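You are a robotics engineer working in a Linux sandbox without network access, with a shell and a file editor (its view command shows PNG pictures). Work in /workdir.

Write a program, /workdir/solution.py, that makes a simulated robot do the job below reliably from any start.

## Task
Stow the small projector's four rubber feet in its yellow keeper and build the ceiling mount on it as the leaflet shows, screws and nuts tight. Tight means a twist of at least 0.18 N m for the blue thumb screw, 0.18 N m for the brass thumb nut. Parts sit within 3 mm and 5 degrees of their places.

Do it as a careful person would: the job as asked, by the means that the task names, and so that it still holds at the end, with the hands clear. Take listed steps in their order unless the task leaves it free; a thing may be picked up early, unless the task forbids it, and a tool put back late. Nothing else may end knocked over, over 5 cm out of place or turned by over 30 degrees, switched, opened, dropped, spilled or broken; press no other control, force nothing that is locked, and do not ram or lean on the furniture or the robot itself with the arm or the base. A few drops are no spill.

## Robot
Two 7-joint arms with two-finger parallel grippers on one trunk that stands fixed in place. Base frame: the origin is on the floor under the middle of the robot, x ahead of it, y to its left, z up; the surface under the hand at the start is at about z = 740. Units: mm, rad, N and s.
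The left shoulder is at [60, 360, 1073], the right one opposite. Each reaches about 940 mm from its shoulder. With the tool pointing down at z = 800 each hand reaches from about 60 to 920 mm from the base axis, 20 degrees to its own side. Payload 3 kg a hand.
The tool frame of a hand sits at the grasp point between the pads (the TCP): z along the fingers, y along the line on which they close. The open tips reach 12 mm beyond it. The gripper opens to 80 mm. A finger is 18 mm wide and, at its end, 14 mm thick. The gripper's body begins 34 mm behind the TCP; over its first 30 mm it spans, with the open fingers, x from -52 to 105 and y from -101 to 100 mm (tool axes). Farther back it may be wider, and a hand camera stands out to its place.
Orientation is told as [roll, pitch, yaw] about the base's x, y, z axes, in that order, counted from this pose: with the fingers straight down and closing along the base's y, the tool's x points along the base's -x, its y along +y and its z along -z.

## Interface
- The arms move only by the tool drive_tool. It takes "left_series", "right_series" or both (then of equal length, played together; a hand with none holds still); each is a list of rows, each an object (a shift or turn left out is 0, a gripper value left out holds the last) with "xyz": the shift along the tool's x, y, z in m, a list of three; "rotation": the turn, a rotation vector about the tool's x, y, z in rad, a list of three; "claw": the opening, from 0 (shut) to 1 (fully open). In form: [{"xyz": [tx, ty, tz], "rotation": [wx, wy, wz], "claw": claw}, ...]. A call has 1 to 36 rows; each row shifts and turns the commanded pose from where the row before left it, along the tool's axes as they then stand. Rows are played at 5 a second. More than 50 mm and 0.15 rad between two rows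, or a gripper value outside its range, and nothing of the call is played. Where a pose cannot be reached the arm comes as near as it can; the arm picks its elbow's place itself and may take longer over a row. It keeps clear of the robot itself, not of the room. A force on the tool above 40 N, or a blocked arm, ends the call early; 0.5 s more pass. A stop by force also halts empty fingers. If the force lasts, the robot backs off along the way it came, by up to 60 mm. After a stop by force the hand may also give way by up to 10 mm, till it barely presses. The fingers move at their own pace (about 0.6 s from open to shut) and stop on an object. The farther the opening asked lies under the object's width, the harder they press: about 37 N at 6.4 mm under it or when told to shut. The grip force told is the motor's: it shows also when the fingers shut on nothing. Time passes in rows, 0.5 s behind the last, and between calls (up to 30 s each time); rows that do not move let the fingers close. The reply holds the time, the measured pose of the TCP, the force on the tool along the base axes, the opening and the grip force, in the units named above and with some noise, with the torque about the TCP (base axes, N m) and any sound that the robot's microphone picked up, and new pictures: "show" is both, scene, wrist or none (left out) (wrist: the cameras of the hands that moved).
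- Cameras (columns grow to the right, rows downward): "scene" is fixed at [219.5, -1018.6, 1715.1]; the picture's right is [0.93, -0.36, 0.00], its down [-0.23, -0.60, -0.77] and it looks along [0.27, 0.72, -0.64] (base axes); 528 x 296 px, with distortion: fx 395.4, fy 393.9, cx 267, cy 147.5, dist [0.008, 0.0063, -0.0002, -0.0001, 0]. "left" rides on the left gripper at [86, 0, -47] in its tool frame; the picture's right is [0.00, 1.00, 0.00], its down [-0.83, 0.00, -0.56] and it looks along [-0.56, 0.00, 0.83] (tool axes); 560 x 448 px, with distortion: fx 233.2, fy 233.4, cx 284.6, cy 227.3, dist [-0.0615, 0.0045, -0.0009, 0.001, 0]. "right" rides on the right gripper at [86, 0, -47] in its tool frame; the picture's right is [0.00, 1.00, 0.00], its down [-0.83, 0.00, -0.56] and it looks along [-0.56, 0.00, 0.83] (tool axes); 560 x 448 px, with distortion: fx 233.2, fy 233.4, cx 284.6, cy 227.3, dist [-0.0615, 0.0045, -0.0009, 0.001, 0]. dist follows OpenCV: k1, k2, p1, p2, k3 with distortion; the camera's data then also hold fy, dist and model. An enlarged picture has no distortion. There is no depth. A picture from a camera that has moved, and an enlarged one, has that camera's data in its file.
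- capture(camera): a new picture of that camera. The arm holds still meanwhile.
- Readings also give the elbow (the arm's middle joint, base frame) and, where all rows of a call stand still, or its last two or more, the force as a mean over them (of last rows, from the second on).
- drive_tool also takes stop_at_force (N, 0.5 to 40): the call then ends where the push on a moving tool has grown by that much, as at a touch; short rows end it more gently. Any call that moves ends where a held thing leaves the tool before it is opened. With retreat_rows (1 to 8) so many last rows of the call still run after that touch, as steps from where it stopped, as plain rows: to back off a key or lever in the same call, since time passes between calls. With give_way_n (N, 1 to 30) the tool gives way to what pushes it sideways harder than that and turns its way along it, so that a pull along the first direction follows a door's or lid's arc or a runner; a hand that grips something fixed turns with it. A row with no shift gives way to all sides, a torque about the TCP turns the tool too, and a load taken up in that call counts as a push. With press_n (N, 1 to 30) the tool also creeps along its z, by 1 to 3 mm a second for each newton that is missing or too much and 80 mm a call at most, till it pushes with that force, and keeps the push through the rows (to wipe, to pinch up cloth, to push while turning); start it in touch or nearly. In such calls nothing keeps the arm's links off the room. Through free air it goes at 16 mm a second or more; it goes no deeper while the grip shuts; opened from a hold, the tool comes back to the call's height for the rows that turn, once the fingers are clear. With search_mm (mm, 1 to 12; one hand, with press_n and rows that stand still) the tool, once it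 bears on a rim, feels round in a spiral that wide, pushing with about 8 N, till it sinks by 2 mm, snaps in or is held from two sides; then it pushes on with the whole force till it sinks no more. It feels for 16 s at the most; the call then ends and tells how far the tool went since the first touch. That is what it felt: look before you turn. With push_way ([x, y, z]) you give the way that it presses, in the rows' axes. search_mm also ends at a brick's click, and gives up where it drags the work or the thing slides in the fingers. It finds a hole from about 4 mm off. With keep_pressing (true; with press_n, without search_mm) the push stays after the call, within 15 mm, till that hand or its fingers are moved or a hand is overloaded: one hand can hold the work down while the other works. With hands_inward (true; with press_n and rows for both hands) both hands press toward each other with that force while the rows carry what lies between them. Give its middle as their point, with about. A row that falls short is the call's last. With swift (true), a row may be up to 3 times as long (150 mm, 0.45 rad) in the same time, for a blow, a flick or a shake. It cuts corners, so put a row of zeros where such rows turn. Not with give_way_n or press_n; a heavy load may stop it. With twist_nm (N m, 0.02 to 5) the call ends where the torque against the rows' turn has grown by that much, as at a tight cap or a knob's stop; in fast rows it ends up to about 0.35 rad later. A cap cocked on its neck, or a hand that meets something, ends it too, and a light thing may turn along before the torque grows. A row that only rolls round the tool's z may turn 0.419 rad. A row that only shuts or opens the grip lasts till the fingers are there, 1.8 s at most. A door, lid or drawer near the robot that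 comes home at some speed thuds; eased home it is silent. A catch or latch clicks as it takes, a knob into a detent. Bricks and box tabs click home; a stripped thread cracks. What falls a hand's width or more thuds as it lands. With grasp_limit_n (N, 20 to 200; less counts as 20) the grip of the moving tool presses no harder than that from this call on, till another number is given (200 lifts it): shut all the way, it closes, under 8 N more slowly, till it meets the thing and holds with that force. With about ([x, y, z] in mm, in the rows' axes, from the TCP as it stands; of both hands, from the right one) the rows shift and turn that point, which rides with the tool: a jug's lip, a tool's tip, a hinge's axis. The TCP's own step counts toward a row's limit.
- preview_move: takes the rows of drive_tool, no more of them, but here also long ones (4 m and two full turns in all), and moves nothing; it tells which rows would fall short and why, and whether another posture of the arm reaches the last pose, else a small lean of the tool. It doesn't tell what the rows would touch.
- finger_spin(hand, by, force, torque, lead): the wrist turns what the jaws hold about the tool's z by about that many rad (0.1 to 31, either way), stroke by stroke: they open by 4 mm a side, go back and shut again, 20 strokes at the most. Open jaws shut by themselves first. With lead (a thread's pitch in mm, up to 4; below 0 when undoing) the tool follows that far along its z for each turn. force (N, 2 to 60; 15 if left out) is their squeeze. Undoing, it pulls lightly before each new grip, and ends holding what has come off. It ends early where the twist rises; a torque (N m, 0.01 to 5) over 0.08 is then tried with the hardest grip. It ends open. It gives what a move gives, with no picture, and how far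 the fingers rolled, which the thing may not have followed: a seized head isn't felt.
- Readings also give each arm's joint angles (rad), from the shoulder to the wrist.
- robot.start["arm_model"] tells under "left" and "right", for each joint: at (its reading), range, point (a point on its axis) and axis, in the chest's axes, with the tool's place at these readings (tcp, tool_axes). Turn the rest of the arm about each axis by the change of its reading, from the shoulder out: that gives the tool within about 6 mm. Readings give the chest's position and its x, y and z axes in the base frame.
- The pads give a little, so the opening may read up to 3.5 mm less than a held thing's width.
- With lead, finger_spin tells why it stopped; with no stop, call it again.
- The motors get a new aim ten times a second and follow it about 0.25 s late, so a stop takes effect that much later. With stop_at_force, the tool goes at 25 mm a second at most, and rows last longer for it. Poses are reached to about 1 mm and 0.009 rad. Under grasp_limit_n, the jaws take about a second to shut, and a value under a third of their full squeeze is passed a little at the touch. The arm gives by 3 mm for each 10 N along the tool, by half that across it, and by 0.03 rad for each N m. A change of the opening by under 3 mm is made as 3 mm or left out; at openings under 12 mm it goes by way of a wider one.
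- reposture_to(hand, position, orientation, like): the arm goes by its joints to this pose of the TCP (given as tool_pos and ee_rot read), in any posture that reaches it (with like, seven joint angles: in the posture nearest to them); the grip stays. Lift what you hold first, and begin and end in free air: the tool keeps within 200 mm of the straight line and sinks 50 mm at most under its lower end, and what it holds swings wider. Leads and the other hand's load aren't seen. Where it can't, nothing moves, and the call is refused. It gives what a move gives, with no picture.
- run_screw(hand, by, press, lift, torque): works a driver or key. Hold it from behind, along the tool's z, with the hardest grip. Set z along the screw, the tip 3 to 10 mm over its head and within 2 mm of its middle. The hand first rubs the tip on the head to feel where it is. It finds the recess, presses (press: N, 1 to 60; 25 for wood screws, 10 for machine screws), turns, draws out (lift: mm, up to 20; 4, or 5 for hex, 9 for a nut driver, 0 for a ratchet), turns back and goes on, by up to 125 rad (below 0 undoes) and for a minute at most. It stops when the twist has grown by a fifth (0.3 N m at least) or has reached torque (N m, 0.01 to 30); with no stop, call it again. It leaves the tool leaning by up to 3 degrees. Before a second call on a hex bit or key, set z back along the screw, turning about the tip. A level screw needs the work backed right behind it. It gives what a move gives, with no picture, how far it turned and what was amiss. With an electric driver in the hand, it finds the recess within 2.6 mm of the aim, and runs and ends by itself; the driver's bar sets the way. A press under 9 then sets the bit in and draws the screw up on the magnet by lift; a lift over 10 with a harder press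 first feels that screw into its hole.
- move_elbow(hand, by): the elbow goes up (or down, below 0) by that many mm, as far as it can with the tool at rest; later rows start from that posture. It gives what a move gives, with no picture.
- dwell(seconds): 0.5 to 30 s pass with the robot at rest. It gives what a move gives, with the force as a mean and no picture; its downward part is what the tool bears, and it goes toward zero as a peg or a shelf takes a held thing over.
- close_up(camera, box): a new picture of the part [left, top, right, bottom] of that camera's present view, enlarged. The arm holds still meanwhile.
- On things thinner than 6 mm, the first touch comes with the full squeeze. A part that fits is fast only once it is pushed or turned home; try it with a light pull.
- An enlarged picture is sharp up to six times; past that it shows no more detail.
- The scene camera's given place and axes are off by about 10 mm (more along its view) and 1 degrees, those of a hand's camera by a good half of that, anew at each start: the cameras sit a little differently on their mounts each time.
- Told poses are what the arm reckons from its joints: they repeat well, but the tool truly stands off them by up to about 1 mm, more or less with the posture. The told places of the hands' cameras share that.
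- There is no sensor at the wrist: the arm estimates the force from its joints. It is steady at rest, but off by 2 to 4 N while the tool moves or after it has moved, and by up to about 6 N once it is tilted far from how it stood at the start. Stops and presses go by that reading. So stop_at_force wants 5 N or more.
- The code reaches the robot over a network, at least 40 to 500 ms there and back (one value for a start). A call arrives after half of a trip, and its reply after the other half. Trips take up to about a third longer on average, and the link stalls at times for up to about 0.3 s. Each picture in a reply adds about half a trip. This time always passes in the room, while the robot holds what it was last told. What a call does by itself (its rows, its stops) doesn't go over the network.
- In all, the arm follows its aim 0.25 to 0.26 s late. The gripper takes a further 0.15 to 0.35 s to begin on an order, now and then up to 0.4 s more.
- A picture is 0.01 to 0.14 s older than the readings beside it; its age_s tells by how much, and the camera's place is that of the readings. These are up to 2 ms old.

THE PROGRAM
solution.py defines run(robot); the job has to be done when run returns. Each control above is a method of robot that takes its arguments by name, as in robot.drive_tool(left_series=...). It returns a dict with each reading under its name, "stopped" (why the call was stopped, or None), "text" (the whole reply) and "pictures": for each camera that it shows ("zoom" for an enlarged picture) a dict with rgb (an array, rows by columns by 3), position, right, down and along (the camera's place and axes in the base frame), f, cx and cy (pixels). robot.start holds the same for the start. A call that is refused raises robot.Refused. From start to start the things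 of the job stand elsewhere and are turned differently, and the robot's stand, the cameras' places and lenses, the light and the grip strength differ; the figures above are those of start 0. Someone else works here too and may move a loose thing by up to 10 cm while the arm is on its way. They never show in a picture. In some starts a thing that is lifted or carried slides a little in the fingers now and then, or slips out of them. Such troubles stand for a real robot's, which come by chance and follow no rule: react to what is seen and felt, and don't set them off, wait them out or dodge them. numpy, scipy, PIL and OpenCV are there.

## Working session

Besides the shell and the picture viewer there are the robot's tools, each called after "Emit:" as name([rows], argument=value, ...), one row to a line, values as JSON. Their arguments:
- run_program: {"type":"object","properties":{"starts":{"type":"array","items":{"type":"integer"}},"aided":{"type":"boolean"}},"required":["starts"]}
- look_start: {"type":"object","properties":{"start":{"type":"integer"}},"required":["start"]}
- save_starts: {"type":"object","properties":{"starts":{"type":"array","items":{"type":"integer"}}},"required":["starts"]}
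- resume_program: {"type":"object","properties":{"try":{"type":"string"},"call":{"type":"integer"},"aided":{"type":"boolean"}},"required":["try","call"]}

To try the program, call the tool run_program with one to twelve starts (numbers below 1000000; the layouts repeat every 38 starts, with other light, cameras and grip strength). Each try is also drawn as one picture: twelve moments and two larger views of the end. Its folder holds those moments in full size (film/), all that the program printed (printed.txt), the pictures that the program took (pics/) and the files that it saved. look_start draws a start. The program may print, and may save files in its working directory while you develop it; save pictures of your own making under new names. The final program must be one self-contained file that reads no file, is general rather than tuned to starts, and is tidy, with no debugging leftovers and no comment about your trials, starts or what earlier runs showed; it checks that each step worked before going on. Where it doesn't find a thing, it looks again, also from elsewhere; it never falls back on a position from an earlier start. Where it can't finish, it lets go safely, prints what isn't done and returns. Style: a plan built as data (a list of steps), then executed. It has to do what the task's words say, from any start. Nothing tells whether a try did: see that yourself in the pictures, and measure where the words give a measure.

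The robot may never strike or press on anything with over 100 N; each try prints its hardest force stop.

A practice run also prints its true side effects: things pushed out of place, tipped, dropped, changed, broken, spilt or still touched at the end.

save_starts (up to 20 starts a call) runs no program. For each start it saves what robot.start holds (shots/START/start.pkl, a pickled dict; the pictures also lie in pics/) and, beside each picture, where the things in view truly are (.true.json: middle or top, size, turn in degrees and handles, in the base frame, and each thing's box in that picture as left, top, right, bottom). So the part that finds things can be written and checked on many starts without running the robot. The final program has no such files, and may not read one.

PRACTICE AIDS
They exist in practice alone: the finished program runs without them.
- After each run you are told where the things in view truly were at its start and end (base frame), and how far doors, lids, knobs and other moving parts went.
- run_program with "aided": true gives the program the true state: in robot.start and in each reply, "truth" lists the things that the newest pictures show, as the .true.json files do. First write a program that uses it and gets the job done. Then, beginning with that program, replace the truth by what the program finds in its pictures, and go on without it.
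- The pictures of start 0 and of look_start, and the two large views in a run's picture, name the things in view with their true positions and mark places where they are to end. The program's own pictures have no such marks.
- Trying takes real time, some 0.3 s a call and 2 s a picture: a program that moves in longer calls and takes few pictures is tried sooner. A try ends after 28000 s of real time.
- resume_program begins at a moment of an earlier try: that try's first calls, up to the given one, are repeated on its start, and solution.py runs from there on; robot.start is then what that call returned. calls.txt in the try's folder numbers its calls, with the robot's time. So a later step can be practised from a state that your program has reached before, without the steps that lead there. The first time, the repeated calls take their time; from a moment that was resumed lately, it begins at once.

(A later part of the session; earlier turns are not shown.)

View /workdir/m1.png

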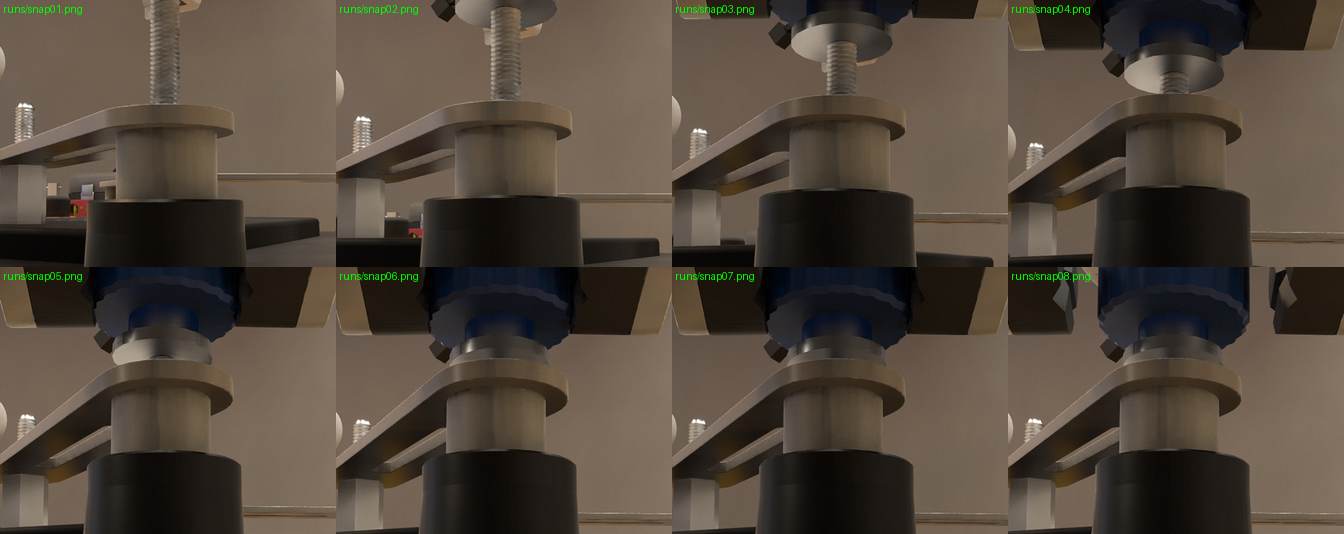

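```bash
cd /workdir && wc -l src/* && ls dev runs
```

```text
  315 src/a_geometry.py
  223 src/b_models.py
  244 src/c_vision.py
   97 src/d_arm.py
  118 src/e_hand.py
   63 src/f_scene.py
  165 src/g_search.py
  240 src/h_planner.py
   33 src/i_plan.py
  158 src/j_scout.py
  253 src/k_work.py
    6 src/l_run.py
 1915 total
dev:
D0.pkl
M0.pkl
ba0.py
build.sh
c1.py
c2.py
c3.py
cal.pkl
ck.py
col1.py
col2.py
collect1.py
collect2.py
d1.py
dall.sh
env.py
exp1.py
exp2.py
from.sh
from.txt
h.py
lib0.py
log.sh
m1.py
m2.py
m3.py
m4.py
m5.py
m6.py
m7.py
m8.py
meas.py
mont.py
mos.py
ortho.py
ov.py
scenes
show.py
sv.py
t.py
t1.py
t2.py
tune.py
upto.py
x1.py

runs:
003_start0
004_start0
005_start0
006_start0
006_start1
006_start10
006_start11
006_start2
006_start3
006_start4
006_start5
006_start6
006_start7
006_start8
006_start9
007_start0
008_start0
009_start0
010_start0
011_start0
012_start0
013_start0
014_start0
014_start12
015_start1
015_start11
015_start13
015_start15
015_start16
015_start21
015_start24
015_start31
015_start32
015_start4
015_start5
015_start9
016_start0
016_start1
017_start0
017_start1
018_start1
019_start1
```

```bash
cd /workdir && cat src/a_geometry.py src/b_models.py
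```

```text
"""Stow a projector's rubber feet and build the ceiling mount on it.

Every part is described by a small solid model. The hand cameras are calibrated on the yellow keeper, the
parts are found by colour and measured by fitting their models to edges, and a planner picks grasps that
are within reach and clear of everything on the table. Units: mm, rad, N.
"""
from collections import namedtuple
from itertools import islice

import cv2
import numpy as np
from scipy.optimize import least_squares
from scipy.spatial.transform import Rotation

cv2.setNumThreads(1)


# ---------------------------------------------------------------------------------------------- geometry

X, Y, Z = np.eye(3)
DOWN = np.diag([-1.0, 1.0, -1.0])
rad = np.radians


def unit(v):
    v = np.asarray(v, float)
    return v / np.maximum(np.linalg.norm(v, axis=-1, keepdims=True), 1e-12)


def dot(a, b):
    return (a * b).sum(-1)


def wrap(angle):
    return (angle + np.pi) % (2 * np.pi) - np.pi


def rotation(axis, angle):
    """Rotation matrices about one unit axis, for an angle or an array of angles."""
    k = np.array([[0, -axis[2], axis[1]], [axis[2], 0, -axis[0]], [-axis[1], axis[0], 0]], float)
    angle = np.asarray(angle, float)[..., None, None]
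    return np.eye(3) + np.sin(angle) * k + (1 - np.cos(angle)) * (k @ k)


def frame(position=(0, 0, 0), axes=np.eye(3)):
    axes, position = np.asarray(axes, float), np.asarray(position, float)
    pose = np.zeros(np.broadcast_shapes(axes.shape[:-2], position.shape[:-1]) + (4, 4))
    pose[..., :3, :3], pose[..., :3, 3], pose[..., 3, 3] = axes, position, 1
    return pose


def shift(x=0.0, y=0.0, z=0.0):
    return frame((x, y, z))


def turn(axis, angle):
    return frame(axes=rotation(axis, angle))


def inverse(pose):
    axes = np.swapaxes(pose[..., :3, :3], -1, -2)
    return frame(-(axes @ pose[..., :3, 3:])[..., 0], axes)


def apply(pose, points):
    return np.asarray(points, float) @ pose[:3, :3].T + pose[:3, 3]


def carried(poses, spheres):
    """Spheres (x, y, z, radius) given in a frame, for each of some poses of that frame."""
    points = spheres[..., :3] @ np.swapaxes(poses[:, :3, :3], 1, 2) + poses[:, None, :3, 3]
    return np.dstack([points, np.broadcast_to(spheres[..., 3], points.shape[:2])])


def from_twist(twist):
    return frame(twist[:3], Rotation.from_rotvec(twist[3:]).as_matrix())


def to_twist(pose):
    return np.r_[pose[:3, 3], Rotation.from_matrix(pose[:3, :3]).as_rotvec()]


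def apart(a, b):
    """Distance and angle between two poses."""
    twist = to_twist(inverse(a) @ b)
    return np.linalg.norm(twist[:3]), np.linalg.norm(twist[3:])


def between(a, b, share):
    return a @ from_twist(share * to_twist(inverse(a) @ b))


def angle_between(a, b):
    return np.arccos(np.clip(dot(unit(a), unit(b)), -1, 1))


def swing(a, b):
    """The shortest rotation that takes direction a to direction b."""
    axis = np.cross(unit(a), unit(b))
    if np.linalg.norm(axis) < 1e-9:
        axis = np.cross(a, [0.36, 0.48, 0.8])
    return rotation(unit(axis), angle_between(a, b))


def heading(pose):
    return np.arctan2(pose[1, 0], pose[0, 0])


def circle(x, y, radius):
    a = np.linspace(0, 2 * np.pi, 72, endpoint=False)
    return np.c_[x + radius * np.cos(a), y + radius * np.sin(a)]


def arc(x, y, radius, first, last):
    a = np.linspace(first, last, 16)
    return np.c_[x + radius * np.cos(a), y + radius * np.sin(a)]


def rectangle(half_x, half_y, corner=0.0):
    signs = [(1, 1), (-1, 1), (-1, -1), (1, -1)]
    if not corner:
        return np.array(signs) * [half_x, half_y]
    return np.vstack([arc(sx * (half_x - corner), sy * (half_y - corner), corner, k * np.pi / 2, (k + 1) * np.pi / 2)
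                      for k, (sx, sy) in enumerate(signs)])


def slot(a, b, radius):
    way = np.arctan2(b[1] - a[1], b[0] - a[0])
    return np.vstack([arc(*b, radius, way - np.pi / 2, way + np.pi / 2),
                      arc(*a, radius, way + np.pi / 2, way + 1.5 * np.pi)])


class Solids:
    """A set of upright prisms with rounded corners (boxes and cylinders), each in a frame of its own."""

    SIDES = np.arange(16) * np.pi / 8
    NORMALS = np.vstack([np.c_[np.cos(SIDES), np.sin(SIDES), np.zeros(16)], Z, -Z])

    def __init__(self, poses=(), sizes=()):
        self.poses = np.reshape(poses, (-1, 4, 4)).astype(float)
        self.sizes = np.reshape(sizes, (-1, 4)).astype(float)  # three half sizes and the corner radius

    def __len__(self):
        return len(self.sizes)

    def __add__(self, other):
        return Solids(np.vstack([self.poses, other.poses]), np.vstack([self.sizes, other.sizes]))

    def moved(self, pose):
        return Solids(pose @ self.poses, self.sizes)

    def local(self, points):
        return (points[None] - self.poses[:, None, :3, 3]) @ self.poses[:, :3, :3]

    def distances(self, points):
        """Signed distance from each solid (rows) to each point (columns)."""
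        over = np.abs(self.local(np.asarray(points, float))) - self.sizes[:, None, :3]
        corner = self.sizes[:, None, 3]
        x, y, z = over[..., 0] + corner, over[..., 1] + corner, over[..., 2]
        side = np.hypot(np.maximum(x, 0), np.maximum(y, 0)) + np.minimum(np.maximum(x, y), 0) - corner
        return np.hypot(np.maximum(side, 0), np.maximum(z, 0)) + np.minimum(np.maximum(side, z), 0)

    def distance(self, points):
        return self.distances(points).min(0, initial=1e3)

    def near(self, point, radius):
        keep = self.distances([point])[:, 0] < radius
        return Solids(self.poses[keep], self.sizes[keep])

    def bounds(self):
        """The lowest and the highest corner of a box in base axes round each solid."""
        axes, corner = self.poses[:, :3, :3], self.sizes[:, 3:]
        core = self.sizes[:, :3] - corner * [1, 1, 0]
        half = (np.abs(axes) @ core[..., None])[..., 0] + corner * np.hypot(axes[..., 0], axes[..., 1])
        return self.poses[:, :3, 3] - half, self.poses[:, :3, 3] + half

    def room(self, spheres, most):
        """The narrowest gap, up to most, between the solids and each group of spheres (groups x spheres x 4)."""
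        flat = spheres.reshape(-1, 4)
        gaps = np.full(len(flat), float(most))
        low, high = (np.ascontiguousarray((flat[:, :3] + side * (flat[:, 3:] + most)).T) for side in (-1, 1))
        starts, ends = self.bounds()
        for k in np.flatnonzero(((starts < high.max(1, initial=-1e9)) & (ends > low.min(1, initial=1e9))).all(1)):
            near = np.flatnonzero(low[2] < ends[k, 2])
            for axis in (0, 1):
                near = near[(low[axis, near] < ends[k, axis]) & (high[axis, near] > starts[k, axis])]
            gap = Solids(self.poses[k], self.sizes[k]).distances(flat[near, :3])[0] - flat[near, 3]
            gaps[near] = np.minimum(gaps[near], gap)
        return gaps.reshape(spheres.shape[:2]).min(1, initial=most)

    def hits(self, eye, points, shrink=0.25):
        """For each ray from the eye to a point, the share of its length at which it first meets a solid."""
        if not len(self) or not len(points):
            return np.full(len(points), np.inf)
        corner = self.sizes[:, 3:]
        core = np.c_[self.sizes[:, :2] - corner, self.sizes[:, 2]]
        reach = core @ np.abs(self.NORMALS).T + 0.98 * corner * (self.NORMALS[:, 2] == 0) - shrink
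        origin = self.local(np.array([eye]))
        room = (reach[:, None] - origin @ self.NORMALS.T).astype(np.float32)
        rate = ((self.local(points) - origin) @ self.NORMALS.T).astype(np.float32)
        rate[np.abs(rate) < 1e-6] = 1e-6
        share = room / rate
        enter = np.where(rate < 0, share, 0).max(-1)
        leave = np.where(rate > 0, share, np.inf).min(-1)
        return np.where((enter < leave) & (enter > 0), enter, np.inf).min(0)

    def hulls(self):
        """The corner points of each solid."""
        a = self.SIDES + np.pi / 16
        way = np.c_[np.cos(a), np.sin(a)]
        corner = self.sizes[:, None, 3:]
        ring = np.sign(way) * (self.sizes[:, None, :2] - corner) + corner * way
        height = np.broadcast_to(self.sizes[:, None, 2:3], ring.shape[:2] + (1,))
        points = np.hstack([np.dstack([ring, height]), np.dstack([ring, -height])])
        return points @ np.swapaxes(self.poses[:, :3, :3], 1, 2) + self.poses[:, None, :3, 3]


def block(low, high, corner=0.0, at=np.eye(4)):
    low, high = np.array(low, float), np.array(high, float)
    return Solids(at @ frame((low + high) / 2), np.r_[(high - low) / 2, corner])


def cylinder(radius, z0, z1, at=np.eye(4)):
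    return block((-radius, -radius, z0), (radius, radius, z1), radius, at)


class Shape:
    """A rigid model: solids that hide and collide, and the edges that show in a picture."""

    def __init__(self, spacing=1.5):
        self.spacing = spacing
        self.solids = Solids()
        self.edges = np.zeros((0, 13))  # point, tangent, the two face normals, 1 if rounded
        self.cones = []

    def add(self, *solids):
        self.solids = sum(solids, self.solids)
        return self

    def edge(self, at, points, tangents, one, other, rounded=False):
        vectors = [np.broadcast_to(v, points.shape) @ at[:3, :3].T for v in (tangents, one, other)]
        self.edges = np.vstack([self.edges, np.c_[np.hstack([apply(at, points)] + vectors), [rounded] * len(points)]])

    def lathe(self, profile, at=np.eye(4), solid=True):
        """A turned body. The profile lists (radius, height) with the material on its left; a third figure is the
        radius of a rounded edge, which shows only as an outline."""
        fillets = [corner[2] if len(corner) > 2 else 0 for corner in profile]
        profile = np.array([corner[:2] for corner in profile], float)
        ways = unit(np.diff(profile, axis=0))
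        for corner, fillet, before, after in zip(profile[1:-1], fillets[1:], ways, ways[1:]):
            if before[0] * after[1] - before[1] * after[0] > 0.4:
                r, z = corner + 0.27 * fillet * (after - before)
                a = np.linspace(0, 2 * np.pi, max(20, int(2 * np.pi * r / self.spacing)), endpoint=False)
                out = np.c_[np.cos(a), np.sin(a), 0 * a]
                self.edge(at, r * out + z * Z, np.cross(Z, out), before[1] * out - before[0] * Z,
                          after[1] * out - after[0] * Z, fillet > 0)
        for (r0, z0), (r1, z1), low, high in zip(profile, profile[1:], fillets, fillets[1:]):
            if z1 - z0 > 1.2:
                self.cones.append((at, r0, z0 + low, r1, z1 - high))
            if solid and z1 > z0:
                self.add(cylinder(min(r0, r1), z0 + 0.3 * low, z1 - 0.3 * high, at))
        return self

    def wall(self, outline, z0, z1, at=np.eye(4), hole=False, foot=True):
        """The edges of an outline (anticlockwise) drawn out from z0 to z1; a hole shows only its near rim."""
        outline = np.asarray(outline, float)
        outline = outline[np.linalg.norm(outline - np.roll(outline, 1, 0), axis=1) > 1e-6]
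        steps = np.roll(outline, -1, 0) - outline
        lengths = np.linalg.norm(steps, axis=1)
        ends = np.cumsum(lengths)
        count = max(16, int(ends[-1] / self.spacing))
        along = (np.arange(count) + 0.5) * ends[-1] / count
        k = np.searchsorted(ends, along)
        ways = np.c_[unit(steps), 0 * lengths]
        points = np.c_[outline[k], 0 * k] + ways[k] * (along - ends[k] + lengths[k])[:, None]
        out = np.cross(ways, Z)
        self.edge(at, points + z1 * Z, ways[k], Z, Z if hole else out[k])
        if foot:
            self.edge(at, points + z0 * Z, ways[k], -Z, -Z if hole else out[k])
        if not hole and z1 - z0 > 4:
            heights = np.arange(z0 + 1, z1 - 0.5, self.spacing)
            for i in np.flatnonzero(np.cross(np.roll(ways, 1, 0), ways)[:, 2] > 0.6):
                self.edge(at, np.r_[outline[i], 0] + heights[:, None] * Z, Z, out[i - 1], out[i])
        return self

    def box(self, low, high, corner=0.0, at=np.eye(4), foot=True):
        low, high = np.array(low, float), np.array(high, float)
        outline = rectangle(*(high - low)[:2] / 2, corner) + (high + low)[:2] / 2
        return self.wall(outline, low[2], high[2], at, foot=foot).add(block(low, high, corner, at))

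    def include(self, other, at=np.eye(4)):
        e = other.edges
        turned = [e[:, k:k + 3] @ at[:3, :3].T for k in (3, 6, 9)]
        self.edges = np.vstack([self.edges, np.hstack([apply(at, e[:, :3])] + turned + [e[:, 12:]])])
        self.cones += [(at @ cone[0],) + cone[1:] for cone in other.cones]
        return self.add(other.solids.moved(at))

    def facing(self, eye):
        """Points and tangents of the edges and outlines that face an eye given in the model's frame."""
        e = self.edges
        sight = unit(eye - e[:, :3])
        one, other = dot(sight, e[:, 6:9]), dot(sight, e[:, 9:12])
        seen = (np.maximum(one, other) > 0.03) & ((e[:, 12] == 0) | (np.minimum(one, other) < 0))
        found = [e[seen, :6]]
        for at, r0, z0, r1, z1 in self.cones:
            x, y, z = apply(inverse(at), eye)
            touch = (r0 + (z - z0) * (r1 - r0) / (z1 - z0)) / max(np.hypot(x, y), 1e-6)
            if abs(touch) < 0.9:
                count = max(1, int((z1 - z0) / self.spacing * 1.5))
                share = (np.arange(count)[:, None] + 0.5) / count
                for a in np.arctan2(y, x) + np.array([-1, 1]) * np.arccos(touch):
                    low, high = apply(at, [[r * np.cos(a), r * np.sin(a), h] for r, h in ((r0, z0), (r1, z1))])
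                    found.append(np.c_[low + share * (high - low), np.tile(unit(high - low), (count, 1))])
        found = np.vstack(found)
        return found[:, :3], found[:, 3:]
# ------------------------------------------------------------------------------------------------ models

SOCKETS = [(100, 72), (100, -72), (-100, -72), (-100, 72)]
RINGS = [(x, -82.4) for x in (-54, -18, 18, 54)]
DECK, PLATEAU, RING_FLOOR, SOCKET_FLOOR = 80.0, 88.0, 82.0, 89.0
ARM_TOP, DISC_TOP, STUD_X = 108.0, 111.0, 56.0
CHEEK, PIN_HEIGHT = 18.6, 27.0
SPINS = turn(Z, np.arange(24) * np.pi / 12)
HALVES, FIXED = SPINS[::12], SPINS[:1]


def keeper_shape():
    shape = Shape(1.5).box((-69, -95.4, RING_FLOOR - 0.5), (69, -69.4, RING_FLOOR), foot=False)
    for x, y in RINGS:
        shape.lathe([(11.77, 0), (11.77, 5.8), (9.68, 5.8), (9.68, 5)], shift(x, y, RING_FLOOR), solid=False)
        shape.add(cylinder(11.77, 0, 5.8, shift(x, y, RING_FLOOR)))
    return shape


def projector_shape():
    shape = keeper_shape().add(block((-130, -105, 0), (130, 105, DECK - 3), 14),
                               block((-126, -101, DECK - 3), (126, 101, DECK), 14),
                               block((-77.5, -56, DECK), (77.5, 56, PLATEAU), 10),
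                               cylinder(35, 105, 127, shift(72, 0, 42) @ turn(X, np.pi / 2)))
    for x, y in SOCKETS:
        shape.lathe([(12.75, DECK), (12.75, 93.8, 0.6), (9.8, 93.8), (9.8, 93)], shift(x, y), solid=False)
        shape.add(cylinder(12.75, DECK, SOCKET_FLOOR, shift(x, y)))
        for k in range(8):
            shape.add(block((9.3, -4.5, SOCKET_FLOOR), (12.3, 4.5, 94), 0, shift(x, y) @ turn(Z, k * np.pi / 4)))
        for radius in (4.8, 2.65):
            shape.wall(circle(x, y, radius), SOCKET_FLOOR, 89.3, hole=True, foot=False)
    return shape


def foot_shape():
    return Shape(1.0).lathe([(0, 0), (8.2, 0, 1.5), (8.2, 16.8, 2.0), (0, 16.8)])


def spacer_shape():
    return Shape(1.0).lathe([(2.75, 1), (2.75, 0), (8.28, 0, 1.2), (8.28, 16.1), (5.4, 16.1), (4.65, 18.6),
                             (2.75, 18.6), (2.75, 17.6)])


def screw_shape():
    return Shape(1.0).lathe([(0, -22.3), (1.7, -22.3), (2.25, -21.4), (2.25, 0), (8.4, 0), (8.4, 2.1), (4.9, 2.1), (4.9, 7),
                             (12.7, 7, 0.9), (12.7, 19, 0.9), (0, 19)])


def nut_shape():
    return Shape(1.0).lathe([(3, 1), (3, 0), (7.2, 0), (7.2, 5.4), (13.05, 5.4), (12.55, 15.9), (3, 15.9), (3, 15)])


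def pin_shape():
    return Shape(1.0).lathe([(0, -46), (1.7, -46), (3.55, -42), (3.55, 0), (9, 0), (9, 3), (7.45, 7), (7.45, 22),
                             (9, 26), (9, 29), (8, 30), (0, 30)])


def arm_shape():
    hole, width = np.array([44.0, 72.0]), 11.5
    a, quarter = np.arctan2(hole[1], hole[0]), np.pi / 2
    shape = Shape(1.5).wall(np.vstack([arc(hole[0], -hole[1], width, -a - quarter, quarter - a), [[width / np.sin(a), 0]],
                                       arc(*hole, width, a - quarter, a + quarter),
                                       arc(0, 0, width, a + quarter, 3 * quarter - a)]), -3, 0)
    for side in (-1, 1):
        end = hole * [1, side]
        shape.wall(circle(*end, 6), -3, 0, hole=True).wall(slot(0.24 * end, 0.75 * end, 2.6), -3, 0, hole=True)
        shape.add(block((-width, -width, -3), (np.hypot(*hole) + width, width, 0), width, turn(Z, side * a)))
    return shape.lathe([(2.95, 0), (2.95, 14.7), (2.35, 15.5), (0, 15.5)]).add(block((-5, -7, -20), (5, 7, -3)))


def disc_shape():
    shape = Shape(2.0).lathe([(0, -3), (75, -3), (75, 0), (0, 0)])
    for half in (np.eye(4), turn(Z, np.pi)):
        cheek = half @ turn(X, np.pi / 2)
        shape.wall(circle(STUD_X, 0, 4.3), -3, 0, half, hole=True)
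        shape.wall(np.vstack([[[-18.5, 0], [18.5, 0]], arc(0, 27, 18.5, 0, np.pi)]), 15.7, CHEEK, cheek)
        shape.wall(circle(0, PIN_HEIGHT, 4.5), 15.7, CHEEK, cheek, hole=True)
        shape.add(block((-18.5, 0, 15.7), (18.5, 27, CHEEK), 0, cheek), cylinder(18.5, 15.7, CHEEK, cheek @ shift(y=27)))
        shape.box((15.7, -15.7, 0), (18.5, 15.7, 12), at=half)
    return shape


def post_shape():
    shape = Shape(2.0).box((-45, -25, 77), (45, 25, 88), 7).box((-14.8, -14.8, 0), (14.8, 14.8, 77))
    for x in (-32, 32):
        shape.wall(slot((x, -9), (x, 9), 3.5), 77, 88, hole=True)
    return shape.wall(circle(0, 0, 4.6), -14.8, 14.8, shift(z=PIN_HEIGHT) @ turn(X, np.pi / 2), hole=True)


def screw_tray_shape():
    shape = Shape(3.0).box((-76.2, -95.1, 0), (76.2, 95.1, 7))
    for y in (-69, -23, 23, 69):
        shape.lathe([(7.3, 7), (7.3, 32.2), (3.4, 32.2), (3.4, 31)], shift(48.4, y)).add(cylinder(2.5, 7, 12, shift(1, y)))
    return shape.add(cylinder(2.5, 7, 12, shift(-49, 23)), cylinder(2.5, 7, 12, shift(-49, 69)),
                     block((-34, -63, 7), (-11, -42, 26)))


def arm_tray_shape():
    shape = Shape(3.0).box((-94.8, -71.8, 0), (94.8, 71.8, 6.2))
    for x, y in rectangle(72, 57.7):
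        shape.lathe([(8.8, 6.2), (8.8, 24), (5.2, 24), (5.2, 26.6), (0, 26.6)], shift(x, y))
    return shape


def stand_shape():
    shape = Shape(2.0).box((-35, -35, 0), (35, 35, 6.3)).wall(rectangle(18.4, 18.4), 6.3, 17.4, foot=False)
    return shape.wall(rectangle(16, 16), 6.3, 17.4, hole=True, foot=False).add(
        *(block((16, -18.4, 6.3), (18.4, 18.4, 17.4), 0, side) for side in SPINS[::6]))


def leaflet_shape():
    board = turn(Y, rad(27))
    return Shape(6.0).wall(rectangle(150, 212) + [150, 0], -1, 0, board @ turn(Y, -np.pi / 2), foot=False).add(
        block((0, -212, 0), (6, 212, 300), 0, board))


def balls(low, high, radius):
    """Spheres (x, y, z, radius) that line a box from inside."""
    steps = [np.linspace(a + radius, b - radius, int(np.ceil((b - a - 2 * radius) / (1.5 * radius))) + 1)
             for a, b in zip(low, high)]
    index = np.indices([len(s) for s in steps]).reshape(3, -1).T
    index = index[((index == 0) | (index == index.max(0))).any(1)]
    return np.c_[np.array([s[k] for s, k in zip(steps, index.T)]).T, np.full(len(index), radius)]


FINGER_BOXES = [((-8.8, 0, -6), (8.8, 14, 12.2), 3.5), ((-10, 3, -22), (10, 21, -6), 6), ((-11, 5, -36), (11, 27, -20), 7)]
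FINGER = np.vstack([balls(*box) for box in FINGER_BOXES])
PALM = np.vstack([balls((-26, -102, -58), (26, 102, -34), 12), balls((-32, -102, -102), (32, 102, -50), 22),
                  balls((-54, -18, -82), (-26, 18, -44), 12), balls((68, -24, -70), (107, 24, -29), 12),
                  [[38, 0, -76, 18], [58, 0, -66, 18], [0, 0, -120, 48], [0, 0, -160, 50], [0, 0, -215, 55]]])


def finger_balls(gap):
    return np.vstack([(FINGER + [0, gap / 2, 0, 0]) * [1, side, 1, 1] for side in (1, -1)])


def hand_solids(gap):
    """What hides the view of the hand's own camera."""
    return sum((block(low, high, 0, turn(Z, half) @ shift(y=gap / 2)) for low, high, _ in FINGER_BOXES
                for half in (0, np.pi)), block((-26, -102, -100), (26, 102, -34)))


PAD_MIDDLE, TIP = 3.4, 12.2  # along the tool's z
JAW_PLAY = 9.0  # how much wider than a thing the jaws open
Grip = namedtuple('Grip', 'tool width cost square')


def grips(centre, width, angles, backs=(0,), cost=0.0, about=FIXED):
    """Grips that close along y on a centre: they lean about y by the angles and may be drawn back a little."""
    return [Grip(frame(centre) @ spun @ turn(Y, rad(angle)) @ frame(axes=DOWN) @ shift(z=-PAD_MIDDLE - back),
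                 width, cost + (back / 8) ** 2, angle == 0) for spun in about for angle in angles for back in backs]


class Kind:
    """What all things of one sort share: shape, colour, symmetries, grips and the ways to lie.

    leans: how it rests on a level surface; tilts: how else it may be found; painted: the heights between which it
    has its colour; holds: the grips to try (a kind without any stands level on the table).
    """

    def __init__(self, name, shape, colour, turns=FIXED, holds=(), leans=((Y, 0),), tilts=(), painted=(-99, 130)):
        self.name, self.shape, self.colour, self.turns = name, shape, colour, turns
        self.grips = [grip for grip in holds if shape.solids.room(
            carried(grip.tool[None], np.vstack([PALM, finger_balls(grip.width + JAW_PLAY)])), 2)[0] > 1]
        self.round = len(turns) > 2
        self.proof = 0.62 if holds else 0.5  # the merit from which a find counts
        corners = shape.solids.hulls().reshape(-1, 3)
        self.middle = (corners.min(0) + corners.max(0)) / 2
        self.radius = np.linalg.norm(corners - self.middle, axis=1).max()
        self.balls = shape.edges[::1 + len(shape.edges) // 80, :4] * [1, 1, 1, 0]
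        self.rests = [self.resting(turn(axis, rad(angle))) for axis, angle in leans]
        leans = np.array([turn(axis, rad(angle)) for axis, angle in [*leans, *tilts]])
        self.attitudes = (SPINS[:, None] @ leans).reshape(-1, 4, 4)
        low, high = corners.min(0), corners.max(0)
        margin, count = 6 + self.radius / 20, int(np.clip(2 * self.radius, 60, 240))
        points = np.random.default_rng(0).uniform(low - margin, high + margin, (30000, 3))
        distance = np.maximum(shape.solids.distance(points), np.maximum(painted[0] - points[:, 2], points[:, 2] - painted[1]))
        self.inner = points[distance < -0.4][:count]  # points that have its colour, and points around it that don't
        if high[2] - low[2] < 50 and not self.round:
            points[:, 2] = np.median(self.inner[:, 2])
            distance = shape.solids.distance(points)
        self.outer = points[(distance > 3) & (distance < margin)][:count]

    def resting(self, lean):
        """The leaning pose that has the middle over the origin and the lowest point at height zero."""
        x, y, _ = apply(lean, self.middle)
        return shift(-x, -y, -self.shape.solids.moved(lean).bounds()[0][:, 2].min()) @ lean


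AROUND = range(-135, 136, 15)
STANDS_OR_LIES = ((Y, 0), (Y, 90))
TUMBLED = ((Y, 180), (Y, 45), (Y, 135))
QUARTER = turn(Z, [np.pi / 2])
FOOT = Kind('rubber foot', foot_shape(), 'dark', SPINS, grips((0, 0, 11.5), 16.4, AROUND, (2, 4.5, 7.5)), STANDS_OR_LIES)
SPACER = Kind('spacer', spacer_shape(), 'white', SPINS, grips((0, 0, 11), 16.7, AROUND, (2, 4.5, 7.5)),
              STANDS_OR_LIES, TUMBLED)
SCREW = Kind('thumb screw', screw_shape(), 'blue', SPINS, grips((0, 0, 13), 25.8, AROUND, (0, 3, 6)),
             ((Y, 90),), ((Y, 0), (Y, 70), (Y, 110), (Y, 180)), (7, 19))
NUT = Kind('thumb nut', nut_shape(), 'yellow', SPINS, grips((0, 0, 10.5), 26.4, AROUND, (1, 3.5, 6)),
           STANDS_OR_LIES, TUMBLED)
PIN = Kind('locking pin', pin_shape(), 'red', SPINS, grips((0, 0, 15), 16.0, AROUND, (0, 3, 6)),
           ((Y, 82.6),), ((Y, 90),), (0, 30))
ARM = Kind('mount arm', arm_shape(), 'white', FIXED,
           grips((0, 0, 9), 5.9, [0], [1.5], about=SPINS) + grips((0, 0, 12.5), 5.9, [-20, 20], cost=0.3, about=SPINS[::2])
           + grips((0, 0, 13.8), 5.9, [-40, 40], cost=0.8, about=SPINS[::2]),
           ((Y, 18.6),), ((Y, 0), (X, 10), (X, -10)), (-3, 0))
DISC = Kind('mount disc', disc_shape(), 'white', HALVES,
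            grips((0, 0, 30), 37.2, range(-60, 61, 10))
            + grips((0, 17.1, 24), 37.0, range(-60, 61, 15), cost=1.5, about=QUARTER)
            + grips((0, -17.1, 24), 37.0, range(-60, 61, 15), cost=1.5, about=QUARTER))
POST = Kind('drop post', post_shape(), 'white', HALVES,
            grips((0, 0, 81), 50.0, range(-30, 31, 10)) + grips((24, 0, 82.5), 50.0, range(30, 136, 15), cost=0.3)
            + grips((-24, 0, 82.5), 50.0, range(-135, -29, 15), cost=0.3)
            + grips((0, 0, 60), 29.6, [-120, -105, -90, -75, -60, 60, 75, 90, 105, 120], [6], 0.2, QUARTER),
            ((Y, 0), (X, 82.4), (Y, 68.6)), ((X, 36), (Y, 36), (Y, 180)))
PROJECTOR = Kind('projector', projector_shape(), 'dark', painted=(70, 80))
KEEPER = Kind('keeper', keeper_shape(), 'yellow')
SCREW_TRAY = Kind('screw tray', screw_tray_shape(), 'grey')
ARM_TRAY = Kind('arm tray', arm_tray_shape(), 'grey', HALVES)
STAND = Kind('post stand', stand_shape(), 'grey', HALVES)
LEAFLET = Kind('leaflet', leaflet_shape(), 'white')
STOCK = {LEAFLET: 1, DISC: 1, ARM: 2, POST: 1, SCREW_TRAY: 1, ARM_TRAY: 1, STAND: 1, PIN: 1, SCREW: 4, NUT: 2, SPACER: 4,
         FOOT: 4}
```

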